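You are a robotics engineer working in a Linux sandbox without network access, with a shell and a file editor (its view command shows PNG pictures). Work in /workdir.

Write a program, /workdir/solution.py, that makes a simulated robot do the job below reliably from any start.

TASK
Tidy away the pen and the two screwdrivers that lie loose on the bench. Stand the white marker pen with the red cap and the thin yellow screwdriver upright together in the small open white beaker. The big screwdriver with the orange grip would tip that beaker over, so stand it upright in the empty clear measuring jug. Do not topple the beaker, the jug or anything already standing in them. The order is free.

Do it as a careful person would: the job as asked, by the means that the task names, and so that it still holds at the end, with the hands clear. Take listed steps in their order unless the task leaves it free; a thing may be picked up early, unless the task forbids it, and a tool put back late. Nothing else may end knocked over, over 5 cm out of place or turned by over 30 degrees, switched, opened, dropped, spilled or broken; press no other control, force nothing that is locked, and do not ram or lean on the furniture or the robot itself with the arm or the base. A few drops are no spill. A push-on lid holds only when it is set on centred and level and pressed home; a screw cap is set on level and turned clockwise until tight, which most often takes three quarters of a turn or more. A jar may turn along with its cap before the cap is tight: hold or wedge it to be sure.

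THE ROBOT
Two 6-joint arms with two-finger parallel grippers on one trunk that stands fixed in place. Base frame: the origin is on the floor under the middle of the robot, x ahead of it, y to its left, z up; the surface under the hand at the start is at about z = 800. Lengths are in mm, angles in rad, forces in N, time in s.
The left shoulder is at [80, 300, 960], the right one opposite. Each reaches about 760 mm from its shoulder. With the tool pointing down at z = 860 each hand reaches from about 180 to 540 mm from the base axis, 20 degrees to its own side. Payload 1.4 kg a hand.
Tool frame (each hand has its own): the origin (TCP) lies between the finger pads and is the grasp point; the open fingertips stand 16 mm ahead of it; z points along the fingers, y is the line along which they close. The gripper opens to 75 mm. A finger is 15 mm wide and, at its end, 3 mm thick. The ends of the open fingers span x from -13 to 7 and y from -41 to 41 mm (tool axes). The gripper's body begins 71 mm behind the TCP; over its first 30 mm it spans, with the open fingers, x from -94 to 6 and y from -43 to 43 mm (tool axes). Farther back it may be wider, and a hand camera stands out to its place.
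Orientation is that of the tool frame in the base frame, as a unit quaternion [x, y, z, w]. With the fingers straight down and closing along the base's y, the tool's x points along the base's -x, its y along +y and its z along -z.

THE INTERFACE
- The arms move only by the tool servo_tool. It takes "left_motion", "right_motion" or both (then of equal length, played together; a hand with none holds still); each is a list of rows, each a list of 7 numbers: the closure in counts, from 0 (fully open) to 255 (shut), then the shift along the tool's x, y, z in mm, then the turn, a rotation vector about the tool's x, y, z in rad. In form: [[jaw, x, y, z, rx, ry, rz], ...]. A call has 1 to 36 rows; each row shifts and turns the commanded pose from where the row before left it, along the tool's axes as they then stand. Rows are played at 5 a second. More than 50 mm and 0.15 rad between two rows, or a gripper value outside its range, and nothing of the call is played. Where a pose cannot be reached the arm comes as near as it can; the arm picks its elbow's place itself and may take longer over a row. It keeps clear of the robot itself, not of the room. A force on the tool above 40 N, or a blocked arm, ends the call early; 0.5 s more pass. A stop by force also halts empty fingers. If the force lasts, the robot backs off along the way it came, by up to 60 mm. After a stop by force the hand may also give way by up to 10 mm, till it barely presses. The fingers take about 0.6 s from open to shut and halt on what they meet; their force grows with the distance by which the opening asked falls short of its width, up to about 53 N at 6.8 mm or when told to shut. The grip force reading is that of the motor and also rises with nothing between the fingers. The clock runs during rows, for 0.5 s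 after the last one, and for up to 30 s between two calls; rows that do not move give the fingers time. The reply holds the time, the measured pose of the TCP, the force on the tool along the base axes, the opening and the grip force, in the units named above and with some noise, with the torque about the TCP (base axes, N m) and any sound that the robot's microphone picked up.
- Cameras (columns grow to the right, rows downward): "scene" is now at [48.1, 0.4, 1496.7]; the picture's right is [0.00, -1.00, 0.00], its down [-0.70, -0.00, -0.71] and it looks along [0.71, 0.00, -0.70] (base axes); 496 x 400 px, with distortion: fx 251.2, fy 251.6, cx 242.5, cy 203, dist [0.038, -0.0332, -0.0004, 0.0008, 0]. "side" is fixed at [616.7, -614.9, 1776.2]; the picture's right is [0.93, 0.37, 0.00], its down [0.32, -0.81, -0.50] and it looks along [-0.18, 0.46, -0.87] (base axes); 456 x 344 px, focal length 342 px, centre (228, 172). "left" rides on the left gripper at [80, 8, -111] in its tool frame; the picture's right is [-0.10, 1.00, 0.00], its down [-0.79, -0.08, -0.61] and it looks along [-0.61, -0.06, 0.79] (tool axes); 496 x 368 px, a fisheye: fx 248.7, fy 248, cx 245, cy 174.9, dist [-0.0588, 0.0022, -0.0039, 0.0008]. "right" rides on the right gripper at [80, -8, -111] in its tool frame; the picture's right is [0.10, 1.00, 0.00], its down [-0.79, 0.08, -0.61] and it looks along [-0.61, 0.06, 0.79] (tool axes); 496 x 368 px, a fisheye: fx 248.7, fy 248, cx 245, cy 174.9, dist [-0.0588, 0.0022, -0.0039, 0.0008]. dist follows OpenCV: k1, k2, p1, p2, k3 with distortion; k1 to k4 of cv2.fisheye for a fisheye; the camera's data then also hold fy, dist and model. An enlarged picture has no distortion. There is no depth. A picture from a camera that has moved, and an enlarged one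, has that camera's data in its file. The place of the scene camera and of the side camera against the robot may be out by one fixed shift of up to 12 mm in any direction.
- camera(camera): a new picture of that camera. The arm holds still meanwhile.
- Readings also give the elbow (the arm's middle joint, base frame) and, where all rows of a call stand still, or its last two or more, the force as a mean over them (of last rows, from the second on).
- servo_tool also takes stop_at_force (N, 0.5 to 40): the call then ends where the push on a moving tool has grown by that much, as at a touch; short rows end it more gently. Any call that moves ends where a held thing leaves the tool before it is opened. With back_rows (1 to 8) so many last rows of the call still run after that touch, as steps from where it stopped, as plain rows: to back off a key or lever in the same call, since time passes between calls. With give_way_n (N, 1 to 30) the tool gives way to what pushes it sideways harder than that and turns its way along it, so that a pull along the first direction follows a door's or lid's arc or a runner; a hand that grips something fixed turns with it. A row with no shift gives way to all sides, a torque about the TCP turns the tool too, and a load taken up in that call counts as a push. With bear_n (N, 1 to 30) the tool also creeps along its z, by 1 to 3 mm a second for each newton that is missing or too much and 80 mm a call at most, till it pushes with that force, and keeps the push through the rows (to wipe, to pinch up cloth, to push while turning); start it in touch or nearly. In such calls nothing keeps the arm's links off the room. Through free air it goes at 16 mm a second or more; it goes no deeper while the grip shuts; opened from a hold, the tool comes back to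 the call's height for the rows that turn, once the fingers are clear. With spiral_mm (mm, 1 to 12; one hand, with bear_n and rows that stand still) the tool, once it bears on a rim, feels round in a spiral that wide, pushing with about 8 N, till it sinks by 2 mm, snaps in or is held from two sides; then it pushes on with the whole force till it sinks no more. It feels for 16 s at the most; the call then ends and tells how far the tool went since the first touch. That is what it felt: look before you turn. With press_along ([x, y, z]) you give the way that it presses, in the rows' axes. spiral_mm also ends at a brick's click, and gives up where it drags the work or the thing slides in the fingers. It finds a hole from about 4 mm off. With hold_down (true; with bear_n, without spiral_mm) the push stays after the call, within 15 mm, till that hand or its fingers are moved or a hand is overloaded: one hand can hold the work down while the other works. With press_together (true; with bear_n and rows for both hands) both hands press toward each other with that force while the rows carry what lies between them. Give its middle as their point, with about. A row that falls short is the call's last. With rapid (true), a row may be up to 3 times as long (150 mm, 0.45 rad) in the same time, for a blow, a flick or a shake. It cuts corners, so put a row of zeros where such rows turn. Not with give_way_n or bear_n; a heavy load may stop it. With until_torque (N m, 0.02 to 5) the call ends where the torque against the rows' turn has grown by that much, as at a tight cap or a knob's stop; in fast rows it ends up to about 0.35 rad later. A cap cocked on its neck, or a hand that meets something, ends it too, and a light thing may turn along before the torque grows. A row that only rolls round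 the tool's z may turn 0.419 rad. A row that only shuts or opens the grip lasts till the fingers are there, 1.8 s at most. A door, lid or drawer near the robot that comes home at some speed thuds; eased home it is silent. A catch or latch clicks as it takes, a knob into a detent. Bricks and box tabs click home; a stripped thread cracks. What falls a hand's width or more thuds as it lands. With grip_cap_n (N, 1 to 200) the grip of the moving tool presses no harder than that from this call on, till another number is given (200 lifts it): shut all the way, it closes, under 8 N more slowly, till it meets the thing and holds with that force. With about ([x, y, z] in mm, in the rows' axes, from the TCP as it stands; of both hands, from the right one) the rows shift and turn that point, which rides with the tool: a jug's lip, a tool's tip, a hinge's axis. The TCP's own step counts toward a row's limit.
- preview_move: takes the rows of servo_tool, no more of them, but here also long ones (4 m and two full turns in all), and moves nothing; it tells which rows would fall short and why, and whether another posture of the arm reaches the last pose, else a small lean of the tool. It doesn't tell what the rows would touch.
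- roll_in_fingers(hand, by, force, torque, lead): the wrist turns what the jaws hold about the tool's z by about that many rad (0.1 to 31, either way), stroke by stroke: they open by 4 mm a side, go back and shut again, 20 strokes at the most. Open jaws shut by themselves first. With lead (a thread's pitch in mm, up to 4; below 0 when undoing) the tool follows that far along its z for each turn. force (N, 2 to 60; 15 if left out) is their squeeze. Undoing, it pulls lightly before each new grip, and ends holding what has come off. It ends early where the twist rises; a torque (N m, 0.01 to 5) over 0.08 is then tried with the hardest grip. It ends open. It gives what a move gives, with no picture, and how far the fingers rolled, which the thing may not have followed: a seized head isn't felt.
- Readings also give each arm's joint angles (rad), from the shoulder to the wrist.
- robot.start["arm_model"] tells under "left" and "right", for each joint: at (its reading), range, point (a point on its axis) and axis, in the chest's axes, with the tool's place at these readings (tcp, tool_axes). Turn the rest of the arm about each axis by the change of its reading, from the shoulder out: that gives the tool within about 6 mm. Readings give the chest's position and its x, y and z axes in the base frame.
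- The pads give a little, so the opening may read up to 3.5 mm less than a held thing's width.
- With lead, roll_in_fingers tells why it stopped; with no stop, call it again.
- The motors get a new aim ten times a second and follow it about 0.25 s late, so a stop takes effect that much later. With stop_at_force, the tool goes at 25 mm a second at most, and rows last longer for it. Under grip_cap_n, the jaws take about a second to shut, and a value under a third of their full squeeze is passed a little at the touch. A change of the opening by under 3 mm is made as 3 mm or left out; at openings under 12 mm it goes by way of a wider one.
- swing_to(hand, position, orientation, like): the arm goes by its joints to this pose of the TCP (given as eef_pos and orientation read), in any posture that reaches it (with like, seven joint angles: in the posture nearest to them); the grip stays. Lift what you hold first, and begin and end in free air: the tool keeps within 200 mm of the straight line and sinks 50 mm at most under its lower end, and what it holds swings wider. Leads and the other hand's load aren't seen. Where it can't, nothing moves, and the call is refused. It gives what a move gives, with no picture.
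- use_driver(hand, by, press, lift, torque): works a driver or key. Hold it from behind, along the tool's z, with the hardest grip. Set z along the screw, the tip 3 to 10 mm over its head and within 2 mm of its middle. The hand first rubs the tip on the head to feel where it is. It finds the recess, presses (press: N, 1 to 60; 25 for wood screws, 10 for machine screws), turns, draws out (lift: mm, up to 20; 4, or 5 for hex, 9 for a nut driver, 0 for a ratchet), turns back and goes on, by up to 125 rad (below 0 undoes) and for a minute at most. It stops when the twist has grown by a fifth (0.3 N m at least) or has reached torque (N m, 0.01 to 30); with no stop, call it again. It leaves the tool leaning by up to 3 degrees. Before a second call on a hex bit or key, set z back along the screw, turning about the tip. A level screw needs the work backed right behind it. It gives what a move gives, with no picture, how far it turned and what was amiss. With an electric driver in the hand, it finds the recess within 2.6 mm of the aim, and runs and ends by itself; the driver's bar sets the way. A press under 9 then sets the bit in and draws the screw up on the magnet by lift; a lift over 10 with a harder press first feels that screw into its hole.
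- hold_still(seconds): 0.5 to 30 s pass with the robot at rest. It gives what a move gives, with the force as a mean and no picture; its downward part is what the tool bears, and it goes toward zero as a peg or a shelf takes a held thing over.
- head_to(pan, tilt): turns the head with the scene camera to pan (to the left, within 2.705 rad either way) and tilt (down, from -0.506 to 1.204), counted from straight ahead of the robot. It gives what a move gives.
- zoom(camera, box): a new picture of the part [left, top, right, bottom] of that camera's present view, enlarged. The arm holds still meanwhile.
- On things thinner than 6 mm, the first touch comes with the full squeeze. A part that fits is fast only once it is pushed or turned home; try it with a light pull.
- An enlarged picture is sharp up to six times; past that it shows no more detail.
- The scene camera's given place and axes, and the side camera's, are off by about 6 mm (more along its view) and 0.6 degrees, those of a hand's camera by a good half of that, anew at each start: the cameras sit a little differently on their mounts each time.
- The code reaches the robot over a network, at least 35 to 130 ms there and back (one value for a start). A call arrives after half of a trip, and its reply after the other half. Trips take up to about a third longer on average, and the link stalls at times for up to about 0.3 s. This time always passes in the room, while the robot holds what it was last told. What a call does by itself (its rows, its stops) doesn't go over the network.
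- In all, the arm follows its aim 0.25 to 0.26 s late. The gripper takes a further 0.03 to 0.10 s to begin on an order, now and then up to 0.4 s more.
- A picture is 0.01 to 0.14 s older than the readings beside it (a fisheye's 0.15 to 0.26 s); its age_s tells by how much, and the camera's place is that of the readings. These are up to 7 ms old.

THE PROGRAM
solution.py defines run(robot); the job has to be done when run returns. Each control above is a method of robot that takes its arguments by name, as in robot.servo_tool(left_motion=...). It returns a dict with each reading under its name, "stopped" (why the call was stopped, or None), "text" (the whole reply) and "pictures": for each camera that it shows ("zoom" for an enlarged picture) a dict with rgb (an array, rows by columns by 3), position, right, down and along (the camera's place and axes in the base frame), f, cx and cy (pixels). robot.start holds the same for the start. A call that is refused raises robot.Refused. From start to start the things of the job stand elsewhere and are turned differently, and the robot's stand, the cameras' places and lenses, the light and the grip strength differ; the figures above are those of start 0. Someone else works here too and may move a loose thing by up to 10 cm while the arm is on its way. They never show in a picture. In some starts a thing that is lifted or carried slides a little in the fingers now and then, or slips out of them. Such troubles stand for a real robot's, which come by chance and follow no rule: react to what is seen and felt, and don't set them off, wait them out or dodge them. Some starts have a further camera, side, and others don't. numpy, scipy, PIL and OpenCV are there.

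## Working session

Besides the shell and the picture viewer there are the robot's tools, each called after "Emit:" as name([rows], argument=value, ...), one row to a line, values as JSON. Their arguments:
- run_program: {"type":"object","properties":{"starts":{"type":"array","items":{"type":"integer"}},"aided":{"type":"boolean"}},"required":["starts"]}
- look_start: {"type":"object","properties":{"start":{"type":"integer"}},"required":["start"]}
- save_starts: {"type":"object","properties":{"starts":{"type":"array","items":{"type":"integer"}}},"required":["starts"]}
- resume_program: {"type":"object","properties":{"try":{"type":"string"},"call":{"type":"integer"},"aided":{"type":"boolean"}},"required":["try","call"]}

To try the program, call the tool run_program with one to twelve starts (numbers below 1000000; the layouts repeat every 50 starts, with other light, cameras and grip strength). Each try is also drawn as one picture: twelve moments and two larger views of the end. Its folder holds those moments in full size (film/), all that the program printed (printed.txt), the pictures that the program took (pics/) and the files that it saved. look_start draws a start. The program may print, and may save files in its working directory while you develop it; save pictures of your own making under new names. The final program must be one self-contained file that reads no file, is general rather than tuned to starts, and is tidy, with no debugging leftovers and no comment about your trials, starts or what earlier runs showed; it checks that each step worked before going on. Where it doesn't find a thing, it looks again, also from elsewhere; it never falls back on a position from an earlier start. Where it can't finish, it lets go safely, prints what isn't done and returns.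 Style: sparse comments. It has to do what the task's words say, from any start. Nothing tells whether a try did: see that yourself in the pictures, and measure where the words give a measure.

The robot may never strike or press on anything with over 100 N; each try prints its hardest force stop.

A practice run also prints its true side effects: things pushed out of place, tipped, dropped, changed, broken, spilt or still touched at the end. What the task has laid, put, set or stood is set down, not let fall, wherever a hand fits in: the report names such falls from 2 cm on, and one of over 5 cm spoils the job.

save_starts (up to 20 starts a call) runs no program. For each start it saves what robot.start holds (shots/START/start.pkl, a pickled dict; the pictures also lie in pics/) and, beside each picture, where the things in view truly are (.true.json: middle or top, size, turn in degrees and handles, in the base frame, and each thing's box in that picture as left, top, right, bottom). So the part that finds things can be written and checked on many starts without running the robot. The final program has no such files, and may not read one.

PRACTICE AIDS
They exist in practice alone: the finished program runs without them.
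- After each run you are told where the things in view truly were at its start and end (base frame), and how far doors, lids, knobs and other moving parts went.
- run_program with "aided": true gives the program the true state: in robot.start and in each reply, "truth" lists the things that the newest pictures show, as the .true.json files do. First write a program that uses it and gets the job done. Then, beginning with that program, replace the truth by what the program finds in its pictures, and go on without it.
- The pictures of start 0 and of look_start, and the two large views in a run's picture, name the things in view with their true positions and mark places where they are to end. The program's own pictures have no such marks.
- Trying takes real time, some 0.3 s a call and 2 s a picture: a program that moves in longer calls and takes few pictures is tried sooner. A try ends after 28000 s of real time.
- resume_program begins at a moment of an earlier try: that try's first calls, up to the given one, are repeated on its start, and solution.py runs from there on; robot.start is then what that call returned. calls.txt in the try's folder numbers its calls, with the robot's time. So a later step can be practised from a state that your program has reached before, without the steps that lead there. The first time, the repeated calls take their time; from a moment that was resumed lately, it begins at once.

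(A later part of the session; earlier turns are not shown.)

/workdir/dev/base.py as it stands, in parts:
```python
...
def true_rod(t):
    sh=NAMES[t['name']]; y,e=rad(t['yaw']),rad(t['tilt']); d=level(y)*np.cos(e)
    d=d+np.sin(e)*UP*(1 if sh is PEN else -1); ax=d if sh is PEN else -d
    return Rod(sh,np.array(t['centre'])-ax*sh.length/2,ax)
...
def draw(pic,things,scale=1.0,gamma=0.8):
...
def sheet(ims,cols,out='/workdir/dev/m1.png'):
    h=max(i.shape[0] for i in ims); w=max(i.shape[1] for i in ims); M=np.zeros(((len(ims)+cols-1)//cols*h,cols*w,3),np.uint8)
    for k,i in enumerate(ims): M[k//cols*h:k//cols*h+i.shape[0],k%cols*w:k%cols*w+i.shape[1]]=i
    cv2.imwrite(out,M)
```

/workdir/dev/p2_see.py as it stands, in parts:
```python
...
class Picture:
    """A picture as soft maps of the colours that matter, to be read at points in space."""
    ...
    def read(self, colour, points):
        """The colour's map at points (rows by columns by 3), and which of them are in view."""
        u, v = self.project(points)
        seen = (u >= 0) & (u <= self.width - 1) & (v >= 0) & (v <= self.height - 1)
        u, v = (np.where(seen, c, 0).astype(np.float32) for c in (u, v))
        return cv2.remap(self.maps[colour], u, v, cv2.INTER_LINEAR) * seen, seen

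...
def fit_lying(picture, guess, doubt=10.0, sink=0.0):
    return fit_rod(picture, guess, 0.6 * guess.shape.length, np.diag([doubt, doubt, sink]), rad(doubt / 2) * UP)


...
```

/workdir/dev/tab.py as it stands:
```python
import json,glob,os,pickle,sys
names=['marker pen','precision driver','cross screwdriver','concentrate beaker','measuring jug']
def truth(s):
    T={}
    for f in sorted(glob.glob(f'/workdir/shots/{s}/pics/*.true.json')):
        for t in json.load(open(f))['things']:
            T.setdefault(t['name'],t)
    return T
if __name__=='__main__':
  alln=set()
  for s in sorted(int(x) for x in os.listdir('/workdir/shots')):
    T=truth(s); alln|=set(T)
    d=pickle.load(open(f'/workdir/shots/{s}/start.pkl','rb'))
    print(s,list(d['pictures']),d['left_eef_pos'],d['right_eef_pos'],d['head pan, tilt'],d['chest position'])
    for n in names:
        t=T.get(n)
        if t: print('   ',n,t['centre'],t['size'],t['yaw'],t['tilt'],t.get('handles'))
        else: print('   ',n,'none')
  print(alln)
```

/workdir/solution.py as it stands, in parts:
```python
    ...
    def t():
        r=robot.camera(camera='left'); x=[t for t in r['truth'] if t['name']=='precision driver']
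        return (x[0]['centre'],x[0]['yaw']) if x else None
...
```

```bash
cd /workdir/dev; cat p3_plan.py; cat p4_aided.py; cat base.py
```

```text
# ---------------------------------------------------------------- planning

@dataclass
class Grasp:
    hand: str
    rod: Rod
    P: np.ndarray  # with the fingertips on the bench
    R: np.ndarray
    slant: float
    cost: float
    later_cost: float = 0.0  # of standing the rod up from this grasp

    @property
    def held(self):
        return self.rod.relative_to(self.P, self.R)


@dataclass
class Placing:
    rod: Rod  # as it stands in the vessel when it is let go
    P: np.ndarray
    R: np.ndarray
    depth: float  # how far it goes along its axis from above the rim
    cost: float


HOVER = 14  # of a rod's tip over the rim
APPROACH = 50  # of the hand over a lying rod


def shortfall(value, wanted):
    return max(0.0, 1 - value / wanted) ** 2


def grasp_opening(shape):
    return 2 * shape.radius + 30


def release_opening(shape):
    return 2 * shape.radius + 10


def grasp_pose(rod, s, slant, roll):
    """Tool pose for taking a lying rod at s from its tip, with the fingertips on the bench."""
    to_tip = -unit(rod.axis * (1, 1, 0))
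    R = tool_axes(to_tip, turn(roll * to_tip) @ -UP, slant)
    tips = np.array([(x, y * (rod.shape.radius + 2), 16) for x in (-6, 6) for y in (-1, 1)])
    height = BENCH - (tips @ R[2]).min()
    centre = rod.at(s)
    return centre + R[:, 2] * (height - centre[2]) / R[2, 2], R


class World:
    """What is known to be where."""

    def __init__(self, arms):
        self.arms = arms
        self.rods = {}
        self.vessels = {}
        self.clutter = None
        self.eye = None

    def gap(self, hand, centres, radii, skip=()):
        """Least distance of these balls from the known things and from the other arm."""
        things = [t for name, t in {**self.rods, **self.vessels}.items() if name not in skip]
        other, other_radii = self.arms[OTHER[hand]].balls()
        wide = other_radii > 8
        apart = np.linalg.norm(centres[:, None] - other[wide], axis=2) - other_radii[wide] - 15
        return (np.min([apart.min(1)] + [t.distance(centres) for t in things], axis=0) - radii).min()

    def over_clutter(self, centres, radii):
        """How far these balls may reach into the unknown things that stand on the bench."""
        if self.clutter is None:
            return 0.0
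        near = self.clutter.distance(centres) < radii + 8
        return np.max(BENCH + 55 - (centres[:, 2] - radii)[near], initial=0.0)

    def hides(self, eye, points, centres, radii):
        """The share of these points that the balls hide from an eye."""
        rays = unit(points - eye)
        along = (centres - eye) @ rays.T
        off = np.sqrt(np.maximum(((centres - eye) ** 2).sum(1)[:, None] - along ** 2, 0))
        before = (along > 0) & (along < np.linalg.norm(points - eye, axis=1))
        return np.mean((before & (off < radii[:, None] + 6)).any(0))

    def stance_cost(self, hand, P, R, opening, skip):
        """Cost of having the hand at a lying rod, and of the way down to it; inf where it can't be."""
        low, high = inverse(hand, P - 6 * UP, R), inverse(hand, P + APPROACH * UP, R)
        margin = min(joint_margin(low), joint_margin(high))
        if margin < 0.07:
            return np.inf
        centres, radii = arm_balls(hand, low, opening)
        gap = min(self.gap(hand, centres + lift * UP, radii, skip) for lift in (6, 30, APPROACH))
        body = np.linalg.norm(centres - P, axis=1) > 70
        floor = (centres[body, 2] + 6 - radii[body]).min() - BENCH
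        if gap < 2 or floor < 6:
            return np.inf
        return (2 * shortfall(margin, 0.25) + 5 * shortfall(gap, 20) + 2 * shortfall(floor, 22)
                + self.over_clutter(centres + 6 * UP, radii) / 15)

    def grasps(self, rod, s, slants, rolls=(0, 6, -6, 12, -12, 18, -18, 25, -25)):
        found = []
        for hand in SIDE:
            for slant in rad(slants):
                for roll in rolls:
                    P, R = grasp_pose(rod, s, slant, rad(roll))
                    cost = self.stance_cost(hand, P, R, grasp_opening(rod.shape), (rod.shape.name,))
                    cost += (roll / (6 + 1.2 * rod.shape.radius)) ** 2
                    if cost < np.inf:
                        found.append(Grasp(hand, rod, P, R, slant, cost))
        return sorted(found, key=lambda g: g.cost)

    def stands(self, shape):
        """Ways for a rod to stand in its vessel, leaning just short of the rim, with their costs."""
        vessel = self.vessels[shape.goes_in]
        inner = vessel.rim_radius - vessel.wall
        rise = vessel.height - vessel.floor
        reach = inner - shape.radius_at(rise) - 4 - 0.05 * inner
        company = [r for n, r in self.rods.items() if n != shape.name and r.shape.goes_in == vessel.name
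                   and vessel.distance(r.tip[None])[0] < 0]
        spots = [np.zeros(3)]
        if company:
            spots += [r * level(a) for r in (7, 12) for a in rad(np.arange(0, 360, 30))]
        found = []
        for way in level(rad(np.arange(0, 360, 30))):
            options = []
            for spot in spots:
                axis = unit(reach * way + rise * UP - spot)
                rod = Rod(shape, vessel.foot + vessel.floor * UP + spot, axis)
                centres, radii = rod.balls()
                free = min([(r.distance(centres) - radii).min() for r in company], default=20.0)
                lean = np.degrees(np.arccos(axis[2]))
                if free > 1:
                    options.append((4 * shortfall(free, 10) + 0.5 * bool(company) * ((lean - 11) / 8) ** 2, rod))
            if options:
                found.append(min(options, key=lambda o: o[0]))
        return found

    def placing(self, hand, held):
        """The best way to stand a held rod (given in the tool frame) in its vessel, or None."""
        shape = held.shape
        vessel = self.vessels[shape.goes_in]
        own = tool_axes(-held.axis, UP, 0)
        best = None
        for stand_cost, rod in self.stands(shape):
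            depth = (vessel.height - vessel.floor + HOVER) / rod.axis[2]
            for heading in rad(np.arange(-120, 121, 12)):
                R = tool_axes(-rod.axis, level(heading), 0) @ own.T
                P = rod.tip - R @ held.tip
                low, high = inverse(hand, P, R), inverse(hand, P + (depth + 15) * rod.axis, R)
                margin = min(joint_margin(low), joint_margin(high))
                if margin < 0.1:
                    continue
                cost = stand_cost + 2 * shortfall(margin, 0.4) + 0.3 * (1 - unit(rod.axis[:2]) @ level(heading)[:2])
                if best and cost > best.cost:
                    continue
                centres, radii = arm_balls(hand, low, release_opening(shape))
                gap = min(self.gap(hand, centres + by, radii, (shape.name,))
                          for by in (0, depth / 2 * rod.axis, -25 * R[:, 2]))
                floor = (centres[:, 2] - radii).min() - BENCH
                if gap < 2 or floor < 8:
                    continue
                watched = np.vstack([rod.at(depth + np.linspace(0, shape.grip - 30, 8)),
                                     vessel.rim + vessel.rim_radius * level(np.arange(6))])
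                cost += (5 * shortfall(gap, 18) + 2 * shortfall(floor, 35) + self.over_clutter(centres, radii) / 15
                         + 6 * self.hides(self.eye, watched, centres + depth * rod.axis, radii))
                if not best or cost < best.cost:
                    best = Placing(rod, P, R, depth, cost)
        return best

    def direct_grasp(self, rod):
        """The best grasp from which the rod can be stood in its vessel, or None."""
        best, least = None, np.inf
        for way in [rod, rod.reversed()] if rod.shape.either_end else [rod]:
            tried = set()
            for grasp in self.grasps(way, way.shape.grip, (5, 12, 19, 26)):
                if (grasp.hand, grasp.slant) in tried or grasp.cost > least:
                    continue
                tried.add((grasp.hand, grasp.slant))
                placing = self.placing(grasp.hand, grasp.held)
                if placing and grasp.cost + placing.cost < least:
                    best, least = replace(grasp, later_cost=placing.cost), grasp.cost + placing.cost
        return best

    def route(self, hand, start, goal, opening, held=None):
        """Joint-space waypoints from start to goal that keep the arm and its load clear."""
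        skip = (held.shape.name,) if held else ()

        def gap_at(q):
            centres, radii = arm_balls(hand, q, opening)
            if held:
                more, more_radii = held.moved(*forward(hand, q)[:2]).balls()
                centres, radii = np.vstack([centres, more]), np.r_[radii, more_radii]
            return min(self.gap(hand, centres, radii, skip), (centres[:, 2] - radii).min() - BENCH - 10,
                       30 - self.over_clutter(centres, radii) / 2)

        def passable(a, b):
            steps = int(np.abs(b - a).max() / 0.04) + 2
            wanted = np.minimum(np.minimum(gap_at(a) - 3 + 2 * np.arange(steps),
                                           gap_at(b) - 3 + 2 * np.arange(steps)[::-1]), 22)
            return all(gap_at(a + t * (b - a)) >= w for t, w in zip(np.linspace(0, 1, steps), wanted))

        def raised(q, by):
            return np.clip(q + by * np.array([0, -0.6, -0.4, 0.3, 0, 0]), JOINT_MIN + 0.08, JOINT_MAX - 0.08)

        for by in (0, 0.12, 0.25, 0.4, 0.6, 0.85):
            a, b = raised(start, by), raised(goal, by)
            for via in ([(a + b) / 2], [a], [b], [a, b], [a, np.r_[a[0], b[1:]], b], [a, np.r_[b[0], a[1:]], b]):
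                stops = [start, *via, goal] if by else [start, goal]
                if all(passable(p, q) for p, q in zip(stops, stops[1:])):
                    return stops[1:]
                if not by:
                    break
        raise Setback(f"no clear way for the {hand} arm")

    def laying(self, rod):
        """A grasp, and a yaw and shift that lay the rod where it can be taken for standing it up."""
        shape = rod.shape
        s = shape.grip - 0.13 * shape.length
        grasps = sorted(self.grasps(rod, s, (-20, -10, 0, 10, 20, 30))
                        + self.grasps(rod.reversed(), shape.length - s, (-20, -10, 0, 10, 20, 30)),
                        key=lambda g: g.cost + 2 * g.slant ** 2)
        pivot = rod.at(s)
        places = []
        for shift in [np.array([x, y, 0.0]) for x in range(-160, 121, 40) for y in range(-200, 201, 40)]:
            for yaw in rad(np.arange(-180, 180, 20)):
                spin = turn(yaw * UP)
                laid = rod.moved(pivot + shift - spin @ pivot, spin)
                centres, radii = laid.balls()
                room = np.min(self.clutter.room(centres) - radii)
                if room < 25:
                    continue
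                P, R = grasp_pose(laid, shape.grip, rad(12), 0)
                hand = max(SIDE, key=lambda h: joint_margin(inverse(h, P, R)))
                margin = joint_margin(inverse(hand, P, R))
                if margin > 0.12:
                    room = min(room, self.gap(hand, centres, radii, (shape.name,)))
                    cost = 6 * shortfall(room, 75) + 2 * shortfall(margin, 0.35) + np.linalg.norm(shift) / 250
                    places += [(cost + 0.05 * abs(yaw), spin, pivot + shift - spin @ pivot)] * bool(room > 25)
        best, checks = None, 0
        for cost, spin, offset in sorted(places, key=lambda p: p[0]):
            if checks > 8 or (best and cost > best[0]):
                break
            options = [(g.cost + 2 * g.slant ** 2 + self.stance_cost(
                g.hand, offset + spin @ g.P, spin @ g.R, release_opening(shape), (shape.name,)), g) for g in grasps[:14]]
            first_cost, grasp = min(options, key=lambda o: o[0], default=(np.inf, None))
            if first_cost == np.inf or (best and cost + first_cost > best[0]):
                continue
            checks += 1
            after = self.direct_grasp(rod.moved(offset, spin))
            if after and (not best or cost + first_cost + after.cost < best[0]):
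                best = cost + first_cost + after.cost, grasp, spin, offset
        return best


import pickle, time, sys
sys.stdout = open('out.txt', 'w', buffering=1)
NAMES = {'marker pen': PEN, 'precision driver': THIN, 'cross screwdriver': BIG}
LOG = []

class FakeClutter:
    def __init__(self, T):
        m = T['multimeter']; a = rad(m['yaw'] + 90); self.n = level(a); self.c = np.array(m['centre'])
    def distance(self, p): return np.maximum(-50 - (p - self.c) @ self.n, 0)
    def room(self, p):
        d = (p - self.c) @ self.n
        return np.minimum(-80 - d, d + 335)

def box_round(sc, pts, pad, least=83):
    uv = proj(sc, pts); lo, hi = uv.min(0) - pad, uv.max(0) + pad
    c = (lo + hi) / 2; w = max(hi[0] - lo[0], (hi[1] - lo[1]) * 1.24, least); h = w / 1.24
    l = int(np.clip(c[0] - w / 2, 0, 496 - w)); t = int(np.clip(c[1] - h / 2, 0, sc['rgb'].shape[0] - h))
    return [l, t, int(l + w), int(t + h)]
def camR(p): return np.array([p['right'],p['down'],p['along']],float)
def proj(p,X):
    X=np.asarray(X,float); c=(X.reshape(-1,3)-p['position'])@camR(p).T
    x,y=c[:,0]/c[:,2],c[:,1]/c[:,2]; d=p.get('dist')
    if p.get('model')=='fisheye':
        r=np.hypot(c[:,0],c[:,1])+1e-9; t=np.arctan2(r,c[:,2]); k=t*(1+d[0]*t**2+d[1]*t**4+d[2]*t**6+d[3]*t**8)/r
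        x,y=c[:,0]*k,c[:,1]*k
    return np.c_[p['cx']+p['f']*x,p['cy']+p.get('fy',p['f'])*y].reshape(X.shape[:-1]+(2,))

def run(robot):
    arms = {h: Arm(robot, h) for h in SIDE}
    w = World(arms)
    T = {}
    def keep(tag, r, **kw):
        T.update({t['name']: t for t in r['truth']})
        LOG.append(dict(tag=tag, pic=list(r['pictures'].values())[0], truth=r['truth'], arms={h: (a.P, a.R, a.width) for h, a in arms.items()}, **kw)); return r
    def park(a):
        for q in w.route(a.hand, a.q, PARKED, a.width): a.swing(q)
    for a in arms.values():
        a.shift(90 * UP); a.swing(np.r_[a.q[0], PARKED[1:]]); a.swing(PARKED)
    robot.head_to(pan=0.0, tilt=1.0)
    sc = keep('scene', robot.camera(camera='scene'))['pictures']['scene']
    w.eye = sc['position']
    T.update({t['name']: t for t in robot.start['truth']})
    w.clutter = FakeClutter(T)
    def update(names=NAMES):
        for n in names:
            sh = NAMES[n]
            t = T[n]; d = level(rad(t['yaw'])); c = np.array(t['centre']); ax = d if sh is PEN else -d
            if c[2] < 825: w.rods[sh.name] = Rod(sh, c - ax * sh.length / 2, ax)
        c = T['concentrate beaker']['centre']; w.vessels['beaker'] = replace(BEAKER, foot=np.array([c[0], c[1], 800.]))
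        t = T['measuring jug']; d = level(rad(t['yaw'])); c = t['centre']; w.vessels['jug'] = replace(JUG, foot=np.array([c[0], c[1], 800.]) - 14 * d, handle=d)
    update()
    for box in ([50, 95, 265, 268], [231, 95, 446, 268]): keep('tile', robot.zoom(camera='scene', box=box))
    for v in w.vessels.values(): keep('vessel', robot.zoom(camera='scene', box=box_round(sc, [v.foot, v.rim], 8 + v.rim_radius * 0.5)), name=v.name)
    def goto(a, P, R, held=None):
        for q in w.route(a.hand, a.q, inverse(a.hand, P, R), a.width, held): a.swing(q, 30)
    def touch(a, P):
        a.straight(np.r_[a.aim[0][:2], P[2] + 8], step=15)
        a.settle(P, 2, (1, 1, 0))
        zs = [a.P[2]]
        for k in range(10):
            a.shift(-4 * UP); zs.append(a.P[2])
            if k > 1 and zs[-3] - zs[-1] < 2.2: break
        print('  touch', np.round(np.array(zs) - P[2], 1), 'dz', round(a.P[2] - P[2], 1), 'lag', np.round(a.aim[0] - a.P, 1))
    def pick(g, n):
        a = arms[g.hand]; sh = g.rod.shape
        a.opening = 75
        goto(a, g.P + APPROACH * UP, g.R); a.settle(g.P + APPROACH * UP, 2.5)
        keep('hand', robot.camera(camera=a.hand), name=n, hand=a.hand)
        keep('handzoom', robot.zoom(camera=a.hand, box=[120, 0, 370, 250]), name=n, hand=a.hand)
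        a.set_opening(grasp_opening(sh))
        touch(a, g.P)
        a.set_opening(0); a.set_opening(0)
        held = g.rod.relative_to(a.P, a.R)
        pass
        a.straight(a.P + 45 * UP, step=15); 
        if a.width < 5: raise Setback('empty')
        return a, held
    todo = list(NAMES.items()); fails = 0
    while todo and fails < 4:
      n, sh = todo[0]
      try:
        keep('scene', robot.camera(camera='scene')); update([n])
        keep('rod', robot.zoom(camera='scene', box=box_round(sc, w.rods[sh.name].balls()[0], 10)), name=n); update([n])
        g = w.direct_grasp(w.rods[sh.name])
        if g is None or g.cost > 2.5:
            t0 = time.time(); c, g, spin, off = w.laying(w.rods[sh.name]); print(n, 'relay', round(c, 2), round(time.time() - t0, 1))
            a, held = pick(g, n)
            P, R = off + spin @ g.P, spin @ g.R
            goto(a, P + 45 * UP, R, held); touch(a, P)
            a.set_opening(release_opening(sh) + 10); a.straight(a.P + APPROACH * UP)
            w.rods[sh.name] = w.rods[sh.name].moved(off, spin)
            park(a)
            keep('rod', robot.zoom(camera='scene', box=box_round(sc, w.rods[sh.name].balls()[0], 10)), name=n); print('  laid err', np.round(T[n]['centre'] - w.rods[sh.name].at(sh.length / 2), 1)); update([n])
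            g = w.direct_grasp(w.rods[sh.name])
        print(n, g.hand, 'slant', round(np.degrees(g.slant)), round(g.cost, 2), round(g.later_cost, 2))
        a, held = pick(g, n)
        keep('inhand', robot.camera(camera=a.hand), name=n, hand=a.hand)
        p = w.placing(a.hand, held); v = w.vessels[sh.goes_in]
        H = p.P + (p.depth + 8) * p.rod.axis
        goto(a, H, p.R, held); a.settle(H)
        now = held.moved(a.P, a.R)
        keep('hover', robot.zoom(camera='scene', box=box_round(sc, [v.foot, now.tip, now.at(sh.length)], 12)), name=n, guess=(now.tip, now.axis), rev=held.shape.sections != sh.sections)
        t = T[n]; err = t['centre'] - now.at(sh.length / 2)
        if a.width < 5: raise Setback('lost')
        print('  hover err', np.round(err, 1), 'w', a.width, 'true', t['yaw'], t['tilt'], 'guess', round(np.degrees(np.arctan2(now.axis[1], now.axis[0]))), round(np.degrees(np.arcsin(now.axis[2]))))
        keep('hoverhand', robot.camera(camera=a.hand), name=n, hand=a.hand)
        for k in (0.75, 0.5, 0.25, 0):
            a.shift(p.P + k * p.depth * p.rod.axis - err - a.P, 12); a.settle(p.P + k * p.depth * p.rod.axis - err, 1.5)
        now = held.moved(a.P, a.R)
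        keep('down', robot.zoom(camera='scene', box=box_round(sc, [v.foot, now.tip, now.at(sh.length)], 12)), name=n, guess=(now.tip, now.axis))
        print('  down err', np.round(T[n]['centre'] - p.rod.at(sh.length / 2), 1), T[n]['foot_top_z'], np.round(a.aim[0] - a.P, 1))
        a.set_opening(release_opening(sh)); a.shift(-45 * a.R[:, 2], 10)
        w.rods[sh.name] = p.rod
        park(a)
        keep('stood', robot.zoom(camera='scene', box=box_round(sc, [v.foot, now.tip, now.at(sh.length)], 16)), name=n)
        print('  stood', T[n]['yaw'], T[n]['tilt'], T[n]['foot_top_z'], np.round(T[n]['centre'] - v.foot, 1)); update([])
        ax = unit(np.array(T[n]['centre']) - p.rod.tip); w.rods[sh.name] = Rod(p.rod.shape, p.rod.tip, ax)
        todo.pop(0)
      except Setback as e:
        print('FAIL', repr(e)); fails += 1
        a.set_opening(40); a.straight(a.P + 30 * UP); park(a)
      except Exception as e:
        print('CRASH', repr(e)); todo.pop(0)
    pickle.dump(LOG, open('log.pkl', 'wb'))
import sys,time,pickle,glob; sys.path.insert(0,'/workdir/dev')
from tab import truth
for f in ('p1_geom','p2_see','p3_plan'): exec(compile(open(f'/workdir/dev/{f}.py').read(),f,'exec'))
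NAMES={'marker pen':PEN,'precision driver':THIN,'cross screwdriver':BIG}
np.set_printoptions(precision=1,suppress=True,linewidth=170)
def true_rod(t):
    sh=NAMES[t['name']]; y,e=rad(t['yaw']),rad(t['tilt']); d=level(y)*np.cos(e)
    d=d+np.sin(e)*UP*(1 if sh is PEN else -1); ax=d if sh is PEN else -d
    return Rod(sh,np.array(t['centre'])-ax*sh.length/2,ax)
def true_vessel(t):
    c=t['centre']; f=np.array([c[0],c[1],800.]); d=level(rad(t['yaw']))
    return replace(BEAKER,foot=f) if 'beaker' in t['name'] else replace(JUG,foot=f-14*d,handle=d)
def draw(pic,things,scale=1.0,gamma=0.8):
    im=cv2.resize((255*(pic.data['rgb'][...,::-1]/255.)**gamma).astype(np.uint8),None,fx=scale,fy=scale,interpolation=cv2.INTER_CUBIC)
    def line(P,col=(0,255,0)):
        u,v=pic.project(np.array(P)); 
        cv2.polylines(im,[np.rint(((np.c_[u,v].clip(-3e3,3e3)+.5)*scale-.5)*8).astype(np.int32)],False,col,1,cv2.LINE_AA,3)
    for t in things:
        if isinstance(t,Rod):
            n=unit(np.cross(t.axis,t.tip-pic.eye)); m=np.cross(n,t.axis); o=t.shape.outline
            for sg in(-1,1): line(t.at(o[:,0])+sg*o[:,1:]*n)
            a=np.linspace(0,6.3,20)[:,None]
            for c,pts in t.shape.sections:
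                for s,r in (pts[0],pts[-1]): line(t.at(s)+r*(np.cos(a)*n+np.sin(a)*m),(255,255,0))
        else:
            c=level(np.linspace(0,6.3,40)); line(t.foot+t.foot_radius*c); line(t.rim+t.rim_radius*c)
            if t.handle is not None: line([t.foot+r*t.handle+h*UP for r,h in((60,130),(93,130),(93,35))])
    return im
def sheet(ims,cols,out='/workdir/dev/m1.png'):
    h=max(i.shape[0] for i in ims); w=max(i.shape[1] for i in ims); M=np.zeros(((len(ims)+cols-1)//cols*h,cols*w,3),np.uint8)
    for k,i in enumerate(ims): M[k//cols*h:k//cols*h+i.shape[0],k%cols*w:k%cols*w+i.shape[1]]=i
    cv2.imwrite(out,M)
```

View /workdir/start0/pics/000_scene.png

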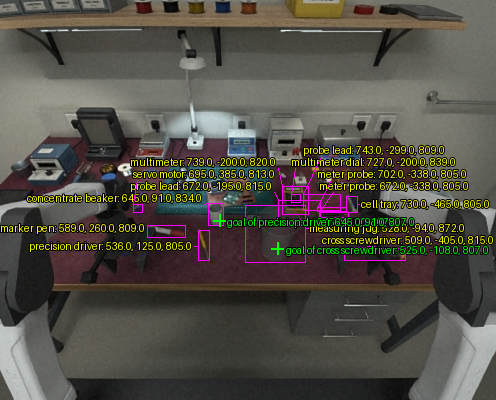

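```bash
cd /workdir; ls runs; ls runs/006_start13 runs/006_start13/pics | head -80; cat dev/t1.py; cat dev/ls.py; cat dev/tab.py; nproc; cat runs/006_start13/out.txt runs/006_start0/out.txt
```

```text
003_start0
004_start0
005_start13
006_start0
006_start1
006_start13
007_start13
runs/006_start13:
calls.txt
film
film.png
log.pkl
out.txt
pics
printed.txt
solution.py

runs/006_start13/pics:
000_left.json
000_left.png
000_right.json
000_right.png
000_scene.json
000_scene.png
000_side.json
000_side.png
010_scene.json
010_scene.png
011_zoom.json
011_zoom.png
012_zoom.json
012_zoom.png
013_zoom.json
013_zoom.png
014_zoom.json
014_zoom.png
015_scene.json
015_scene.png
016_zoom.json
016_zoom.png
020_left.json
020_left.png
021_zoom.json
021_zoom.png
035_left.json
035_left.png
042_zoom.json
042_zoom.png
043_left.json
043_left.png
069_zoom.json
069_zoom.png
075_zoom.json
075_zoom.png
076_scene.json
076_scene.png
077_zoom.json
077_zoom.png
081_left.json
081_left.png
082_zoom.json
082_zoom.png
096_left.json
096_left.png
108_zoom.json
108_zoom.png
109_left.json
109_left.png
127_zoom.json
127_zoom.png
133_zoom.json
133_zoom.png
134_scene.json
134_scene.png
135_zoom.json
135_zoom.png
141_right.json
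141_right.png
142_zoom.json
142_zoom.png
156_right.json
156_right.png
169_zoom.json
169_zoom.png
170_right.json
170_right.png
193_zoom.json
exec(open('/workdir/dev/base.py').read())
ims=[]
for run in ('006_start13','006_start0'):
    L=pickle.load(open(f'/workdir/runs/{run}/log.pkl','rb')); T=truth(int(run.split('start')[1]))
    for e in L[1:3]:
        p=Picture(e['pic']); t0=time.time()
        for n,sh in NAMES.items():
            print(n,[(r.at(sh.length/2)-T[n]['centre'],round(q,2)) for r,q in search_rod(p,sh)])
        for n,v in(('concentrate beaker',BEAKER),('measuring jug',JUG)):
            print(n,[(r.foot-true_vessel(T[n]).foot,round(q,2)) for r,q in search_vessel(p,v)])
        print(time.time()-t0)
    seen=set()
    for e in L:
        p=Picture(e['pic']); TT={t['name']:t for t in e['truth']}
        if e['tag']=='vessel':
            g=true_vessel(T['concentrate beaker' if e['name']=='beaker' else 'measuring jug']); v,q=fit_vessel(p,g)
            if v.name=='jug': v.handle=find_handle(p,v); print('handle',v.handle@g.handle)
            print(v.name,v.foot-g.foot,q); ims.append(draw(p,[v]))
        if e['tag']=='rod' and e['name'] not in seen:
            seen.add(e['name']); g=true_rod(TT[e['name']]); r,q=fit_lying(p,g); print(e['name'],r.at(60)-g.at(60),np.degrees(np.cross(g.axis,r.axis)[2]).round(1),q); ims.append(draw(p,[r]))
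sheet(ims[:5]+ims[6:7],3)
import pickle,sys
L=pickle.load(open(sys.argv[1]+'/log.pkl','rb'))
for i,e in enumerate(L):
    t=[t for t in e['truth'] if t['name']==e.get('name')]
    print(i,e['tag'],e.get('name',''),(t[0]['centre'],t[0]['yaw'],t[0]['tilt']) if t else '')
import json,glob,os,pickle,sys
names=['marker pen','precision driver','cross screwdriver','concentrate beaker','measuring jug']
def truth(s):
    T={}
    for f in sorted(glob.glob(f'/workdir/shots/{s}/pics/*.true.json')):
        for t in json.load(open(f))['things']:
            T.setdefault(t['name'],t)
    return T
if __name__=='__main__':
  alln=set()
  for s in sorted(int(x) for x in os.listdir('/workdir/shots')):
    T=truth(s); alln|=set(T)
    d=pickle.load(open(f'/workdir/shots/{s}/start.pkl','rb'))
    print(s,list(d['pictures']),d['left_eef_pos'],d['right_eef_pos'],d['head pan, tilt'],d['chest position'])
    for n in names:
        t=T.get(n)
        if t: print('   ',n,t['centre'],t['size'],t['yaw'],t['tilt'],t.get('handles'))
        else: print('   ',n,'none')
  print(alln)
2
marker pen left slant 19 0.0 0.04
  touch [11.1 10.1  6.4  1.8  1.6  1.5] dz 1.5 lag [ -1.7  -2.2 -13.5]
  hover err [ 5.1  5.1 -0.4] w 19.0 true -71.0 81 guess -61 83
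  down err [ 1.6 -2.3  2.1] [803.0, 940.0] [ -7.4   2.6 -14.8]
  stood -89.0 79 [803.0, 940.0] [  5. -15.  71.]
precision driver left slant 26 0.03 1.93
  touch [10.4  8.5  4.  -0.5 -1.4 -1.6] dz -1.6 lag [ -3.2   0.2 -10.4]
  hover err [-5.9 -4.7 -6.1] w 10.5 true -22.0 93 guess 141 85
  down err [ 1.1 -1.   0.8] [803.0, 933.0] [-6.3  0.5 -7.9]
  stood -39.0 103 [802.0, 928.0] [ 0. 12. 65.]
cross screwdriver right slant 5 0.21 0.28
  touch [11.4  8.9  4.8  2.3  0.8  0.8] dz 0.8 lag [ -2.2  -1.1 -12.8]
  hover err [-2.8 -0.7 -2.2] w 32.6 true -175.0 84 guess 1 74
  down err [0.9 0.7 3.1] [801.0, 1010.0] [-2.4 -2.1 -8.6]
  stood -172.0 80 [801.0, 1010.0] [ 28.7   4.7 105. ]
marker pen left slant 5 0.24 0.15
  touch [9.8 9.7 6.3 4.2 2.2 1.9 2. ] dz 2.0 lag [ -2.5  -0.4 -18. ]
FAIL Setback('empty')
marker pen left slant 5 2.43 0.14
  touch [11.  11.4  7.2  5.8  5.3] dz 5.3 lag [ -1.7   1.2 -13.3]
  hover err [ 0.5  4.3 -4.9] w 17.0 true -58.0 84 guess -32 83
  down err [ 1.3 -1.6  2.1] [803.0, 941.0] [ -0.1   1.2 -10. ]
  stood -70.0 81 [803.0, 941.0] [  9. -10.  72.]
precision driver relay 0.74 1.6
  touch [9.7 9.6 7.8 3.5 2.  1.9] dz 1.9 lag [ -2.    1.5 -13.9]
  touch [14.8 11.1  6.8  1.9  1.9  1.5] dz 1.5 lag [ -1.5  -0.  -13.5]
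  laid err [-5.2  0.6  0. ]
precision driver left slant 19 0.0 3.06
  touch [ 9.4  6.4  4.2  2.1 -0.9 -1.1 -1.3] dz -1.3 lag [ -1.7  -1.  -14.7]
  hover err [ 8.3  1.5 -0.5] w 10.6 true -1.0 84 guess 171 84
  down err [1.9 2.4 0.8] [803.0, 933.0] [-1.9 -1.4 -8.1]
  stood -1.0 69 [802.0, 926.0] [-10.   8.  64.]
cross screwdriver right slant 5 0.06 0.28
  touch [10.2  6.7  5.2  3.4  1.5  1.2  0.8] dz 0.8 lag [ -2.1   0.2 -16.8]
  hover err [-0.3 -1.2 -2.6] w 31.7 true 166.0 80 guess 1 75
  down err [-0.9 -0.3  1.1] [799.0, 1007.0] [ 0.9  1.3 -1.7]
  stood 165.0 80 [799.0, 1007.0] [ 24.9  -1.3 103. ]
```

```bash
cd /workdir/dev; python ls.py ../runs/006_start13; cat > t2.py <<'EOF'
exec(open('/workdir/dev/base.py').read())
ims=[]
for run in ('006_start13','006_start0'):
    L=pickle.load(open(f'/workdir/runs/{run}/log.pkl','rb'))
    for e in L:
        TT={t['name']:t for t in e['truth']}
        if e['tag'] in('hand','handzoom') and e['name'] in TT:
            p=Picture(e['pic']); g=true_rod(TT[e['name']]); t0=time.time(); r,q=fit_lying(p,g,14)
            print(e['tag'],e['name'],r.at(g.shape.grip)-g.at(g.shape.grip),np.degrees(np.cross(g.axis,r.axis)[2]).round(1),round(q,2),round(time.time()-t0,2))
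            if e['tag']=='hand': ims.append(draw(p,[r]))
sheet(ims,3)
EOF
python t2.py
```

```text
0 scene  
1 tile  
2 tile  
3 vessel beaker 
4 vessel jug 
5 scene  
6 rod marker pen ([505.0, 208.0, 809.0], 90.0, 0)
7 hand marker pen ([505.0, 208.0, 809.0], 90.0, 0)
8 handzoom marker pen ([505.0, 208.0, 809.0], 90.0, 0)
9 inhand marker pen ([493.0, 207.0, 845.0], 89.0, 5)
10 hover marker pen ([581.0, 115.0, 956.0], -71.0, 81)
11 hoverhand marker pen ([581.0, 115.0, 956.0], -71.0, 81)
12 down marker pen ([571.0, 118.0, 872.0], -82.0, 82)
13 stood marker pen ([570.0, 113.0, 871.0], -89.0, 79)
14 scene  
15 rod precision driver ([431.0, 391.0, 805.0], 100.0, 0)
16 hand precision driver ([431.0, 391.0, 805.0], 100.0, 0)
17 handzoom precision driver ([431.0, 391.0, 805.0], 100.0, 0)
18 inhand precision driver ([424.0, 391.0, 841.0], 99.0, 1)
19 hover precision driver ([562.0, 137.0, 945.0], -22.0, 93)
20 hoverhand precision driver ([562.0, 137.0, 945.0], -22.0, 93)
21 down precision driver ([576.0, 135.0, 868.0], -22.0, 94)
22 stood precision driver ([569.0, 138.0, 865.0], -39.0, 103)
23 scene  
24 rod cross screwdriver ([500.0, -250.0, 815.0], -50.0, 0)
25 hand cross screwdriver ([500.0, -250.0, 815.0], -50.0, 0)
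26 handzoom cross screwdriver ([500.0, -250.0, 815.0], -50.0, 0)
27 inhand cross screwdriver ([495.0, -251.0, 847.0], -47.0, 3)
28 hover cross screwdriver ([587.0, -62.0, 1059.0], -175.0, 84)
29 hoverhand cross screwdriver ([587.0, -62.0, 1059.0], -175.0, 84)
30 down cross screwdriver ([552.0, -60.0, 905.0], -178.0, 86)
31 stood cross screwdriver ([555.0, -56.0, 905.0], -172.0, 80)
hand marker pen [-2.7  2.3  0. ] 1.2 0.88 0.12
handzoom marker pen [-2.7  2.5  0. ] 1.0 0.91 0.12
hand precision driver [-1.5 -6.3  0. ] 0.9 0.86 0.1
handzoom precision driver [-1.1 -6.3  0. ] 1.0 0.86 0.09
hand cross screwdriver [-5.4 -0.2  0. ] -2.3 0.65 0.11
handzoom cross screwdriver [-5.5 -1.   0. ] -2.0 0.67 0.1
hand marker pen [-2.9  3.5  0. ] 1.7 0.8 0.08
handzoom marker pen [-2.1  3.   0. ] 2.1 0.89 0.09
hand marker pen [-3.1  3.1  0. ] 2.9 0.83 0.09
handzoom marker pen [-2.7  5.5  0. ] 2.6 0.87 0.09
hand precision driver [ 2.5 -3.3  0. ] 3.2 0.98 0.08
handzoom precision driver [ 3.2 -2.9  0. ] 3.2 0.99 0.08
hand precision driver [-0.4 -4.8  0. ] 1.9 0.75 0.07
handzoom precision driver [-0.8 -5.3  0. ] 2.2 0.84 0.08
hand cross screwdriver [-3.6 -3.3  0. ] 0.4 0.67 0.1
handzoom cross screwdriver [-3.2 -2.7  0. ] 0.6 0.7 0.11
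```

View /workdir/dev/m1.png

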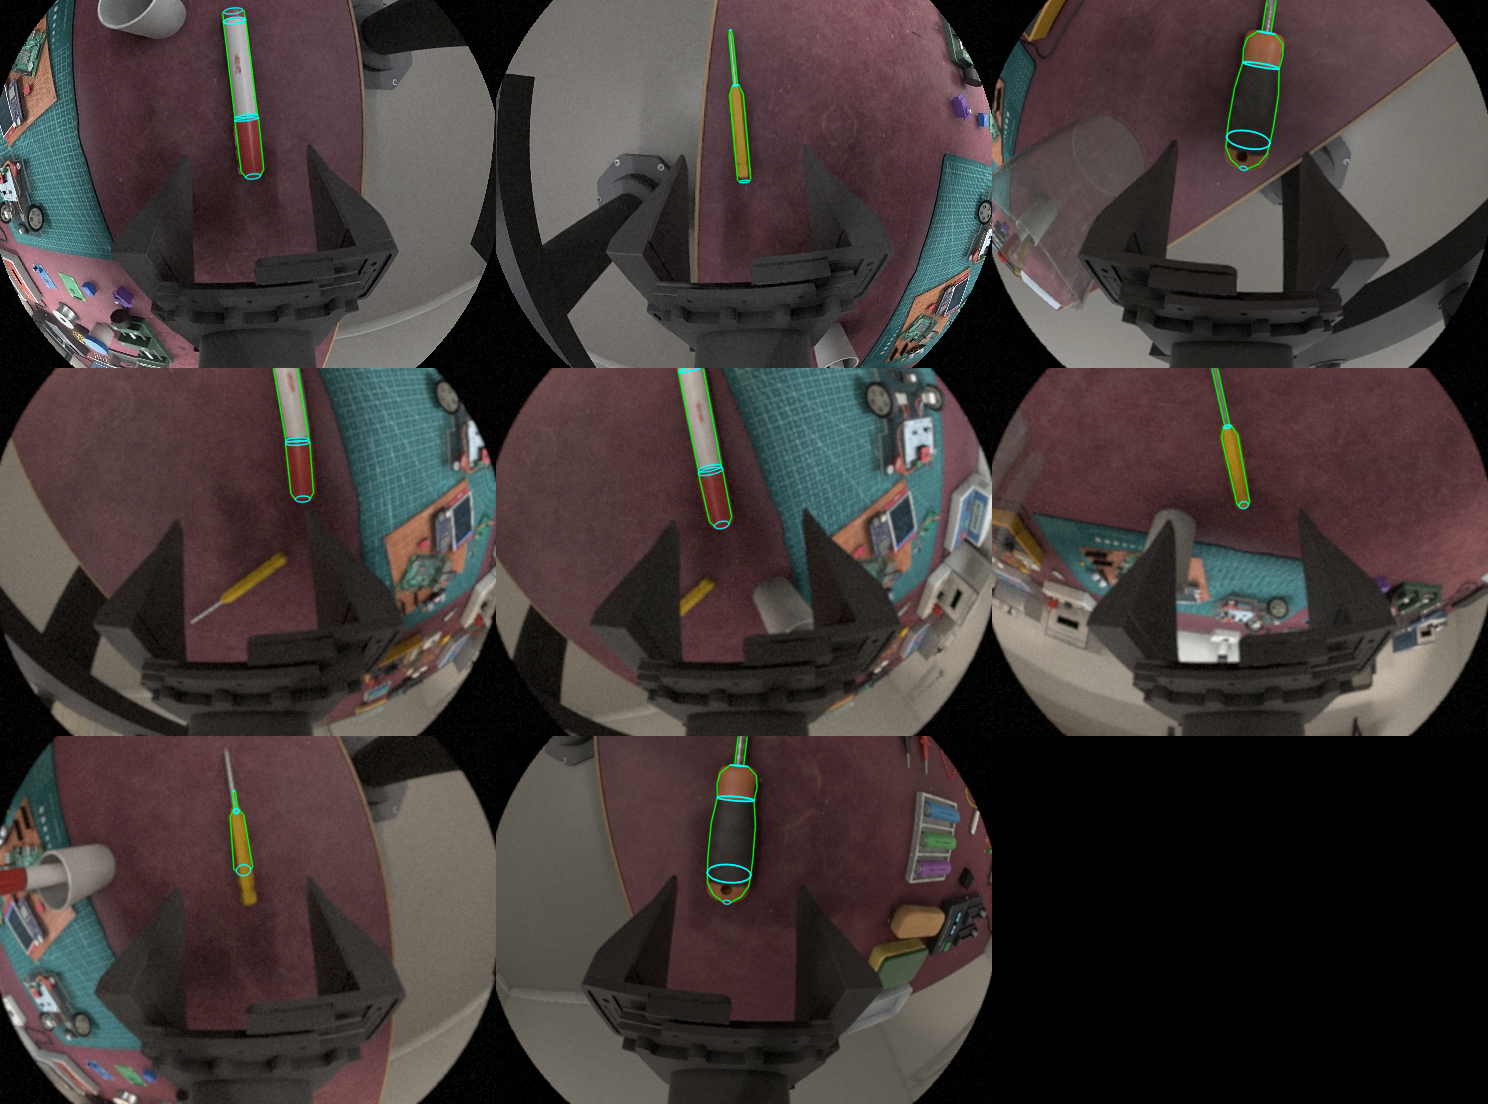

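```bash
cd /workdir/dev; cat > t3.py <<'EOF'
exec(open('/workdir/dev/base.py').read())
ims=[]
for run in ('006_start13','006_start0'):
    L=pickle.load(open(f'/workdir/runs/{run}/log.pkl','rb'))
    for e in L:
        if e['tag'] in('inhand','hoverhand'):
            p=Picture(e['pic']); ims.append(draw(p,[],0.8))
sheet(ims,4)
ims=[]
for run in ('006_start13','006_start0'):
    L=pickle.load(open(f'/workdir/runs/{run}/log.pkl','rb'))
    for e in L:
        if e['tag'] in('hover','down','stood'):
            p=Picture(e['pic']); ims.append(draw(p,[],0.66))
sheet(ims,6,'/workdir/dev/m2.png')
EOF
python t3.py
```

```text
(no output)
```

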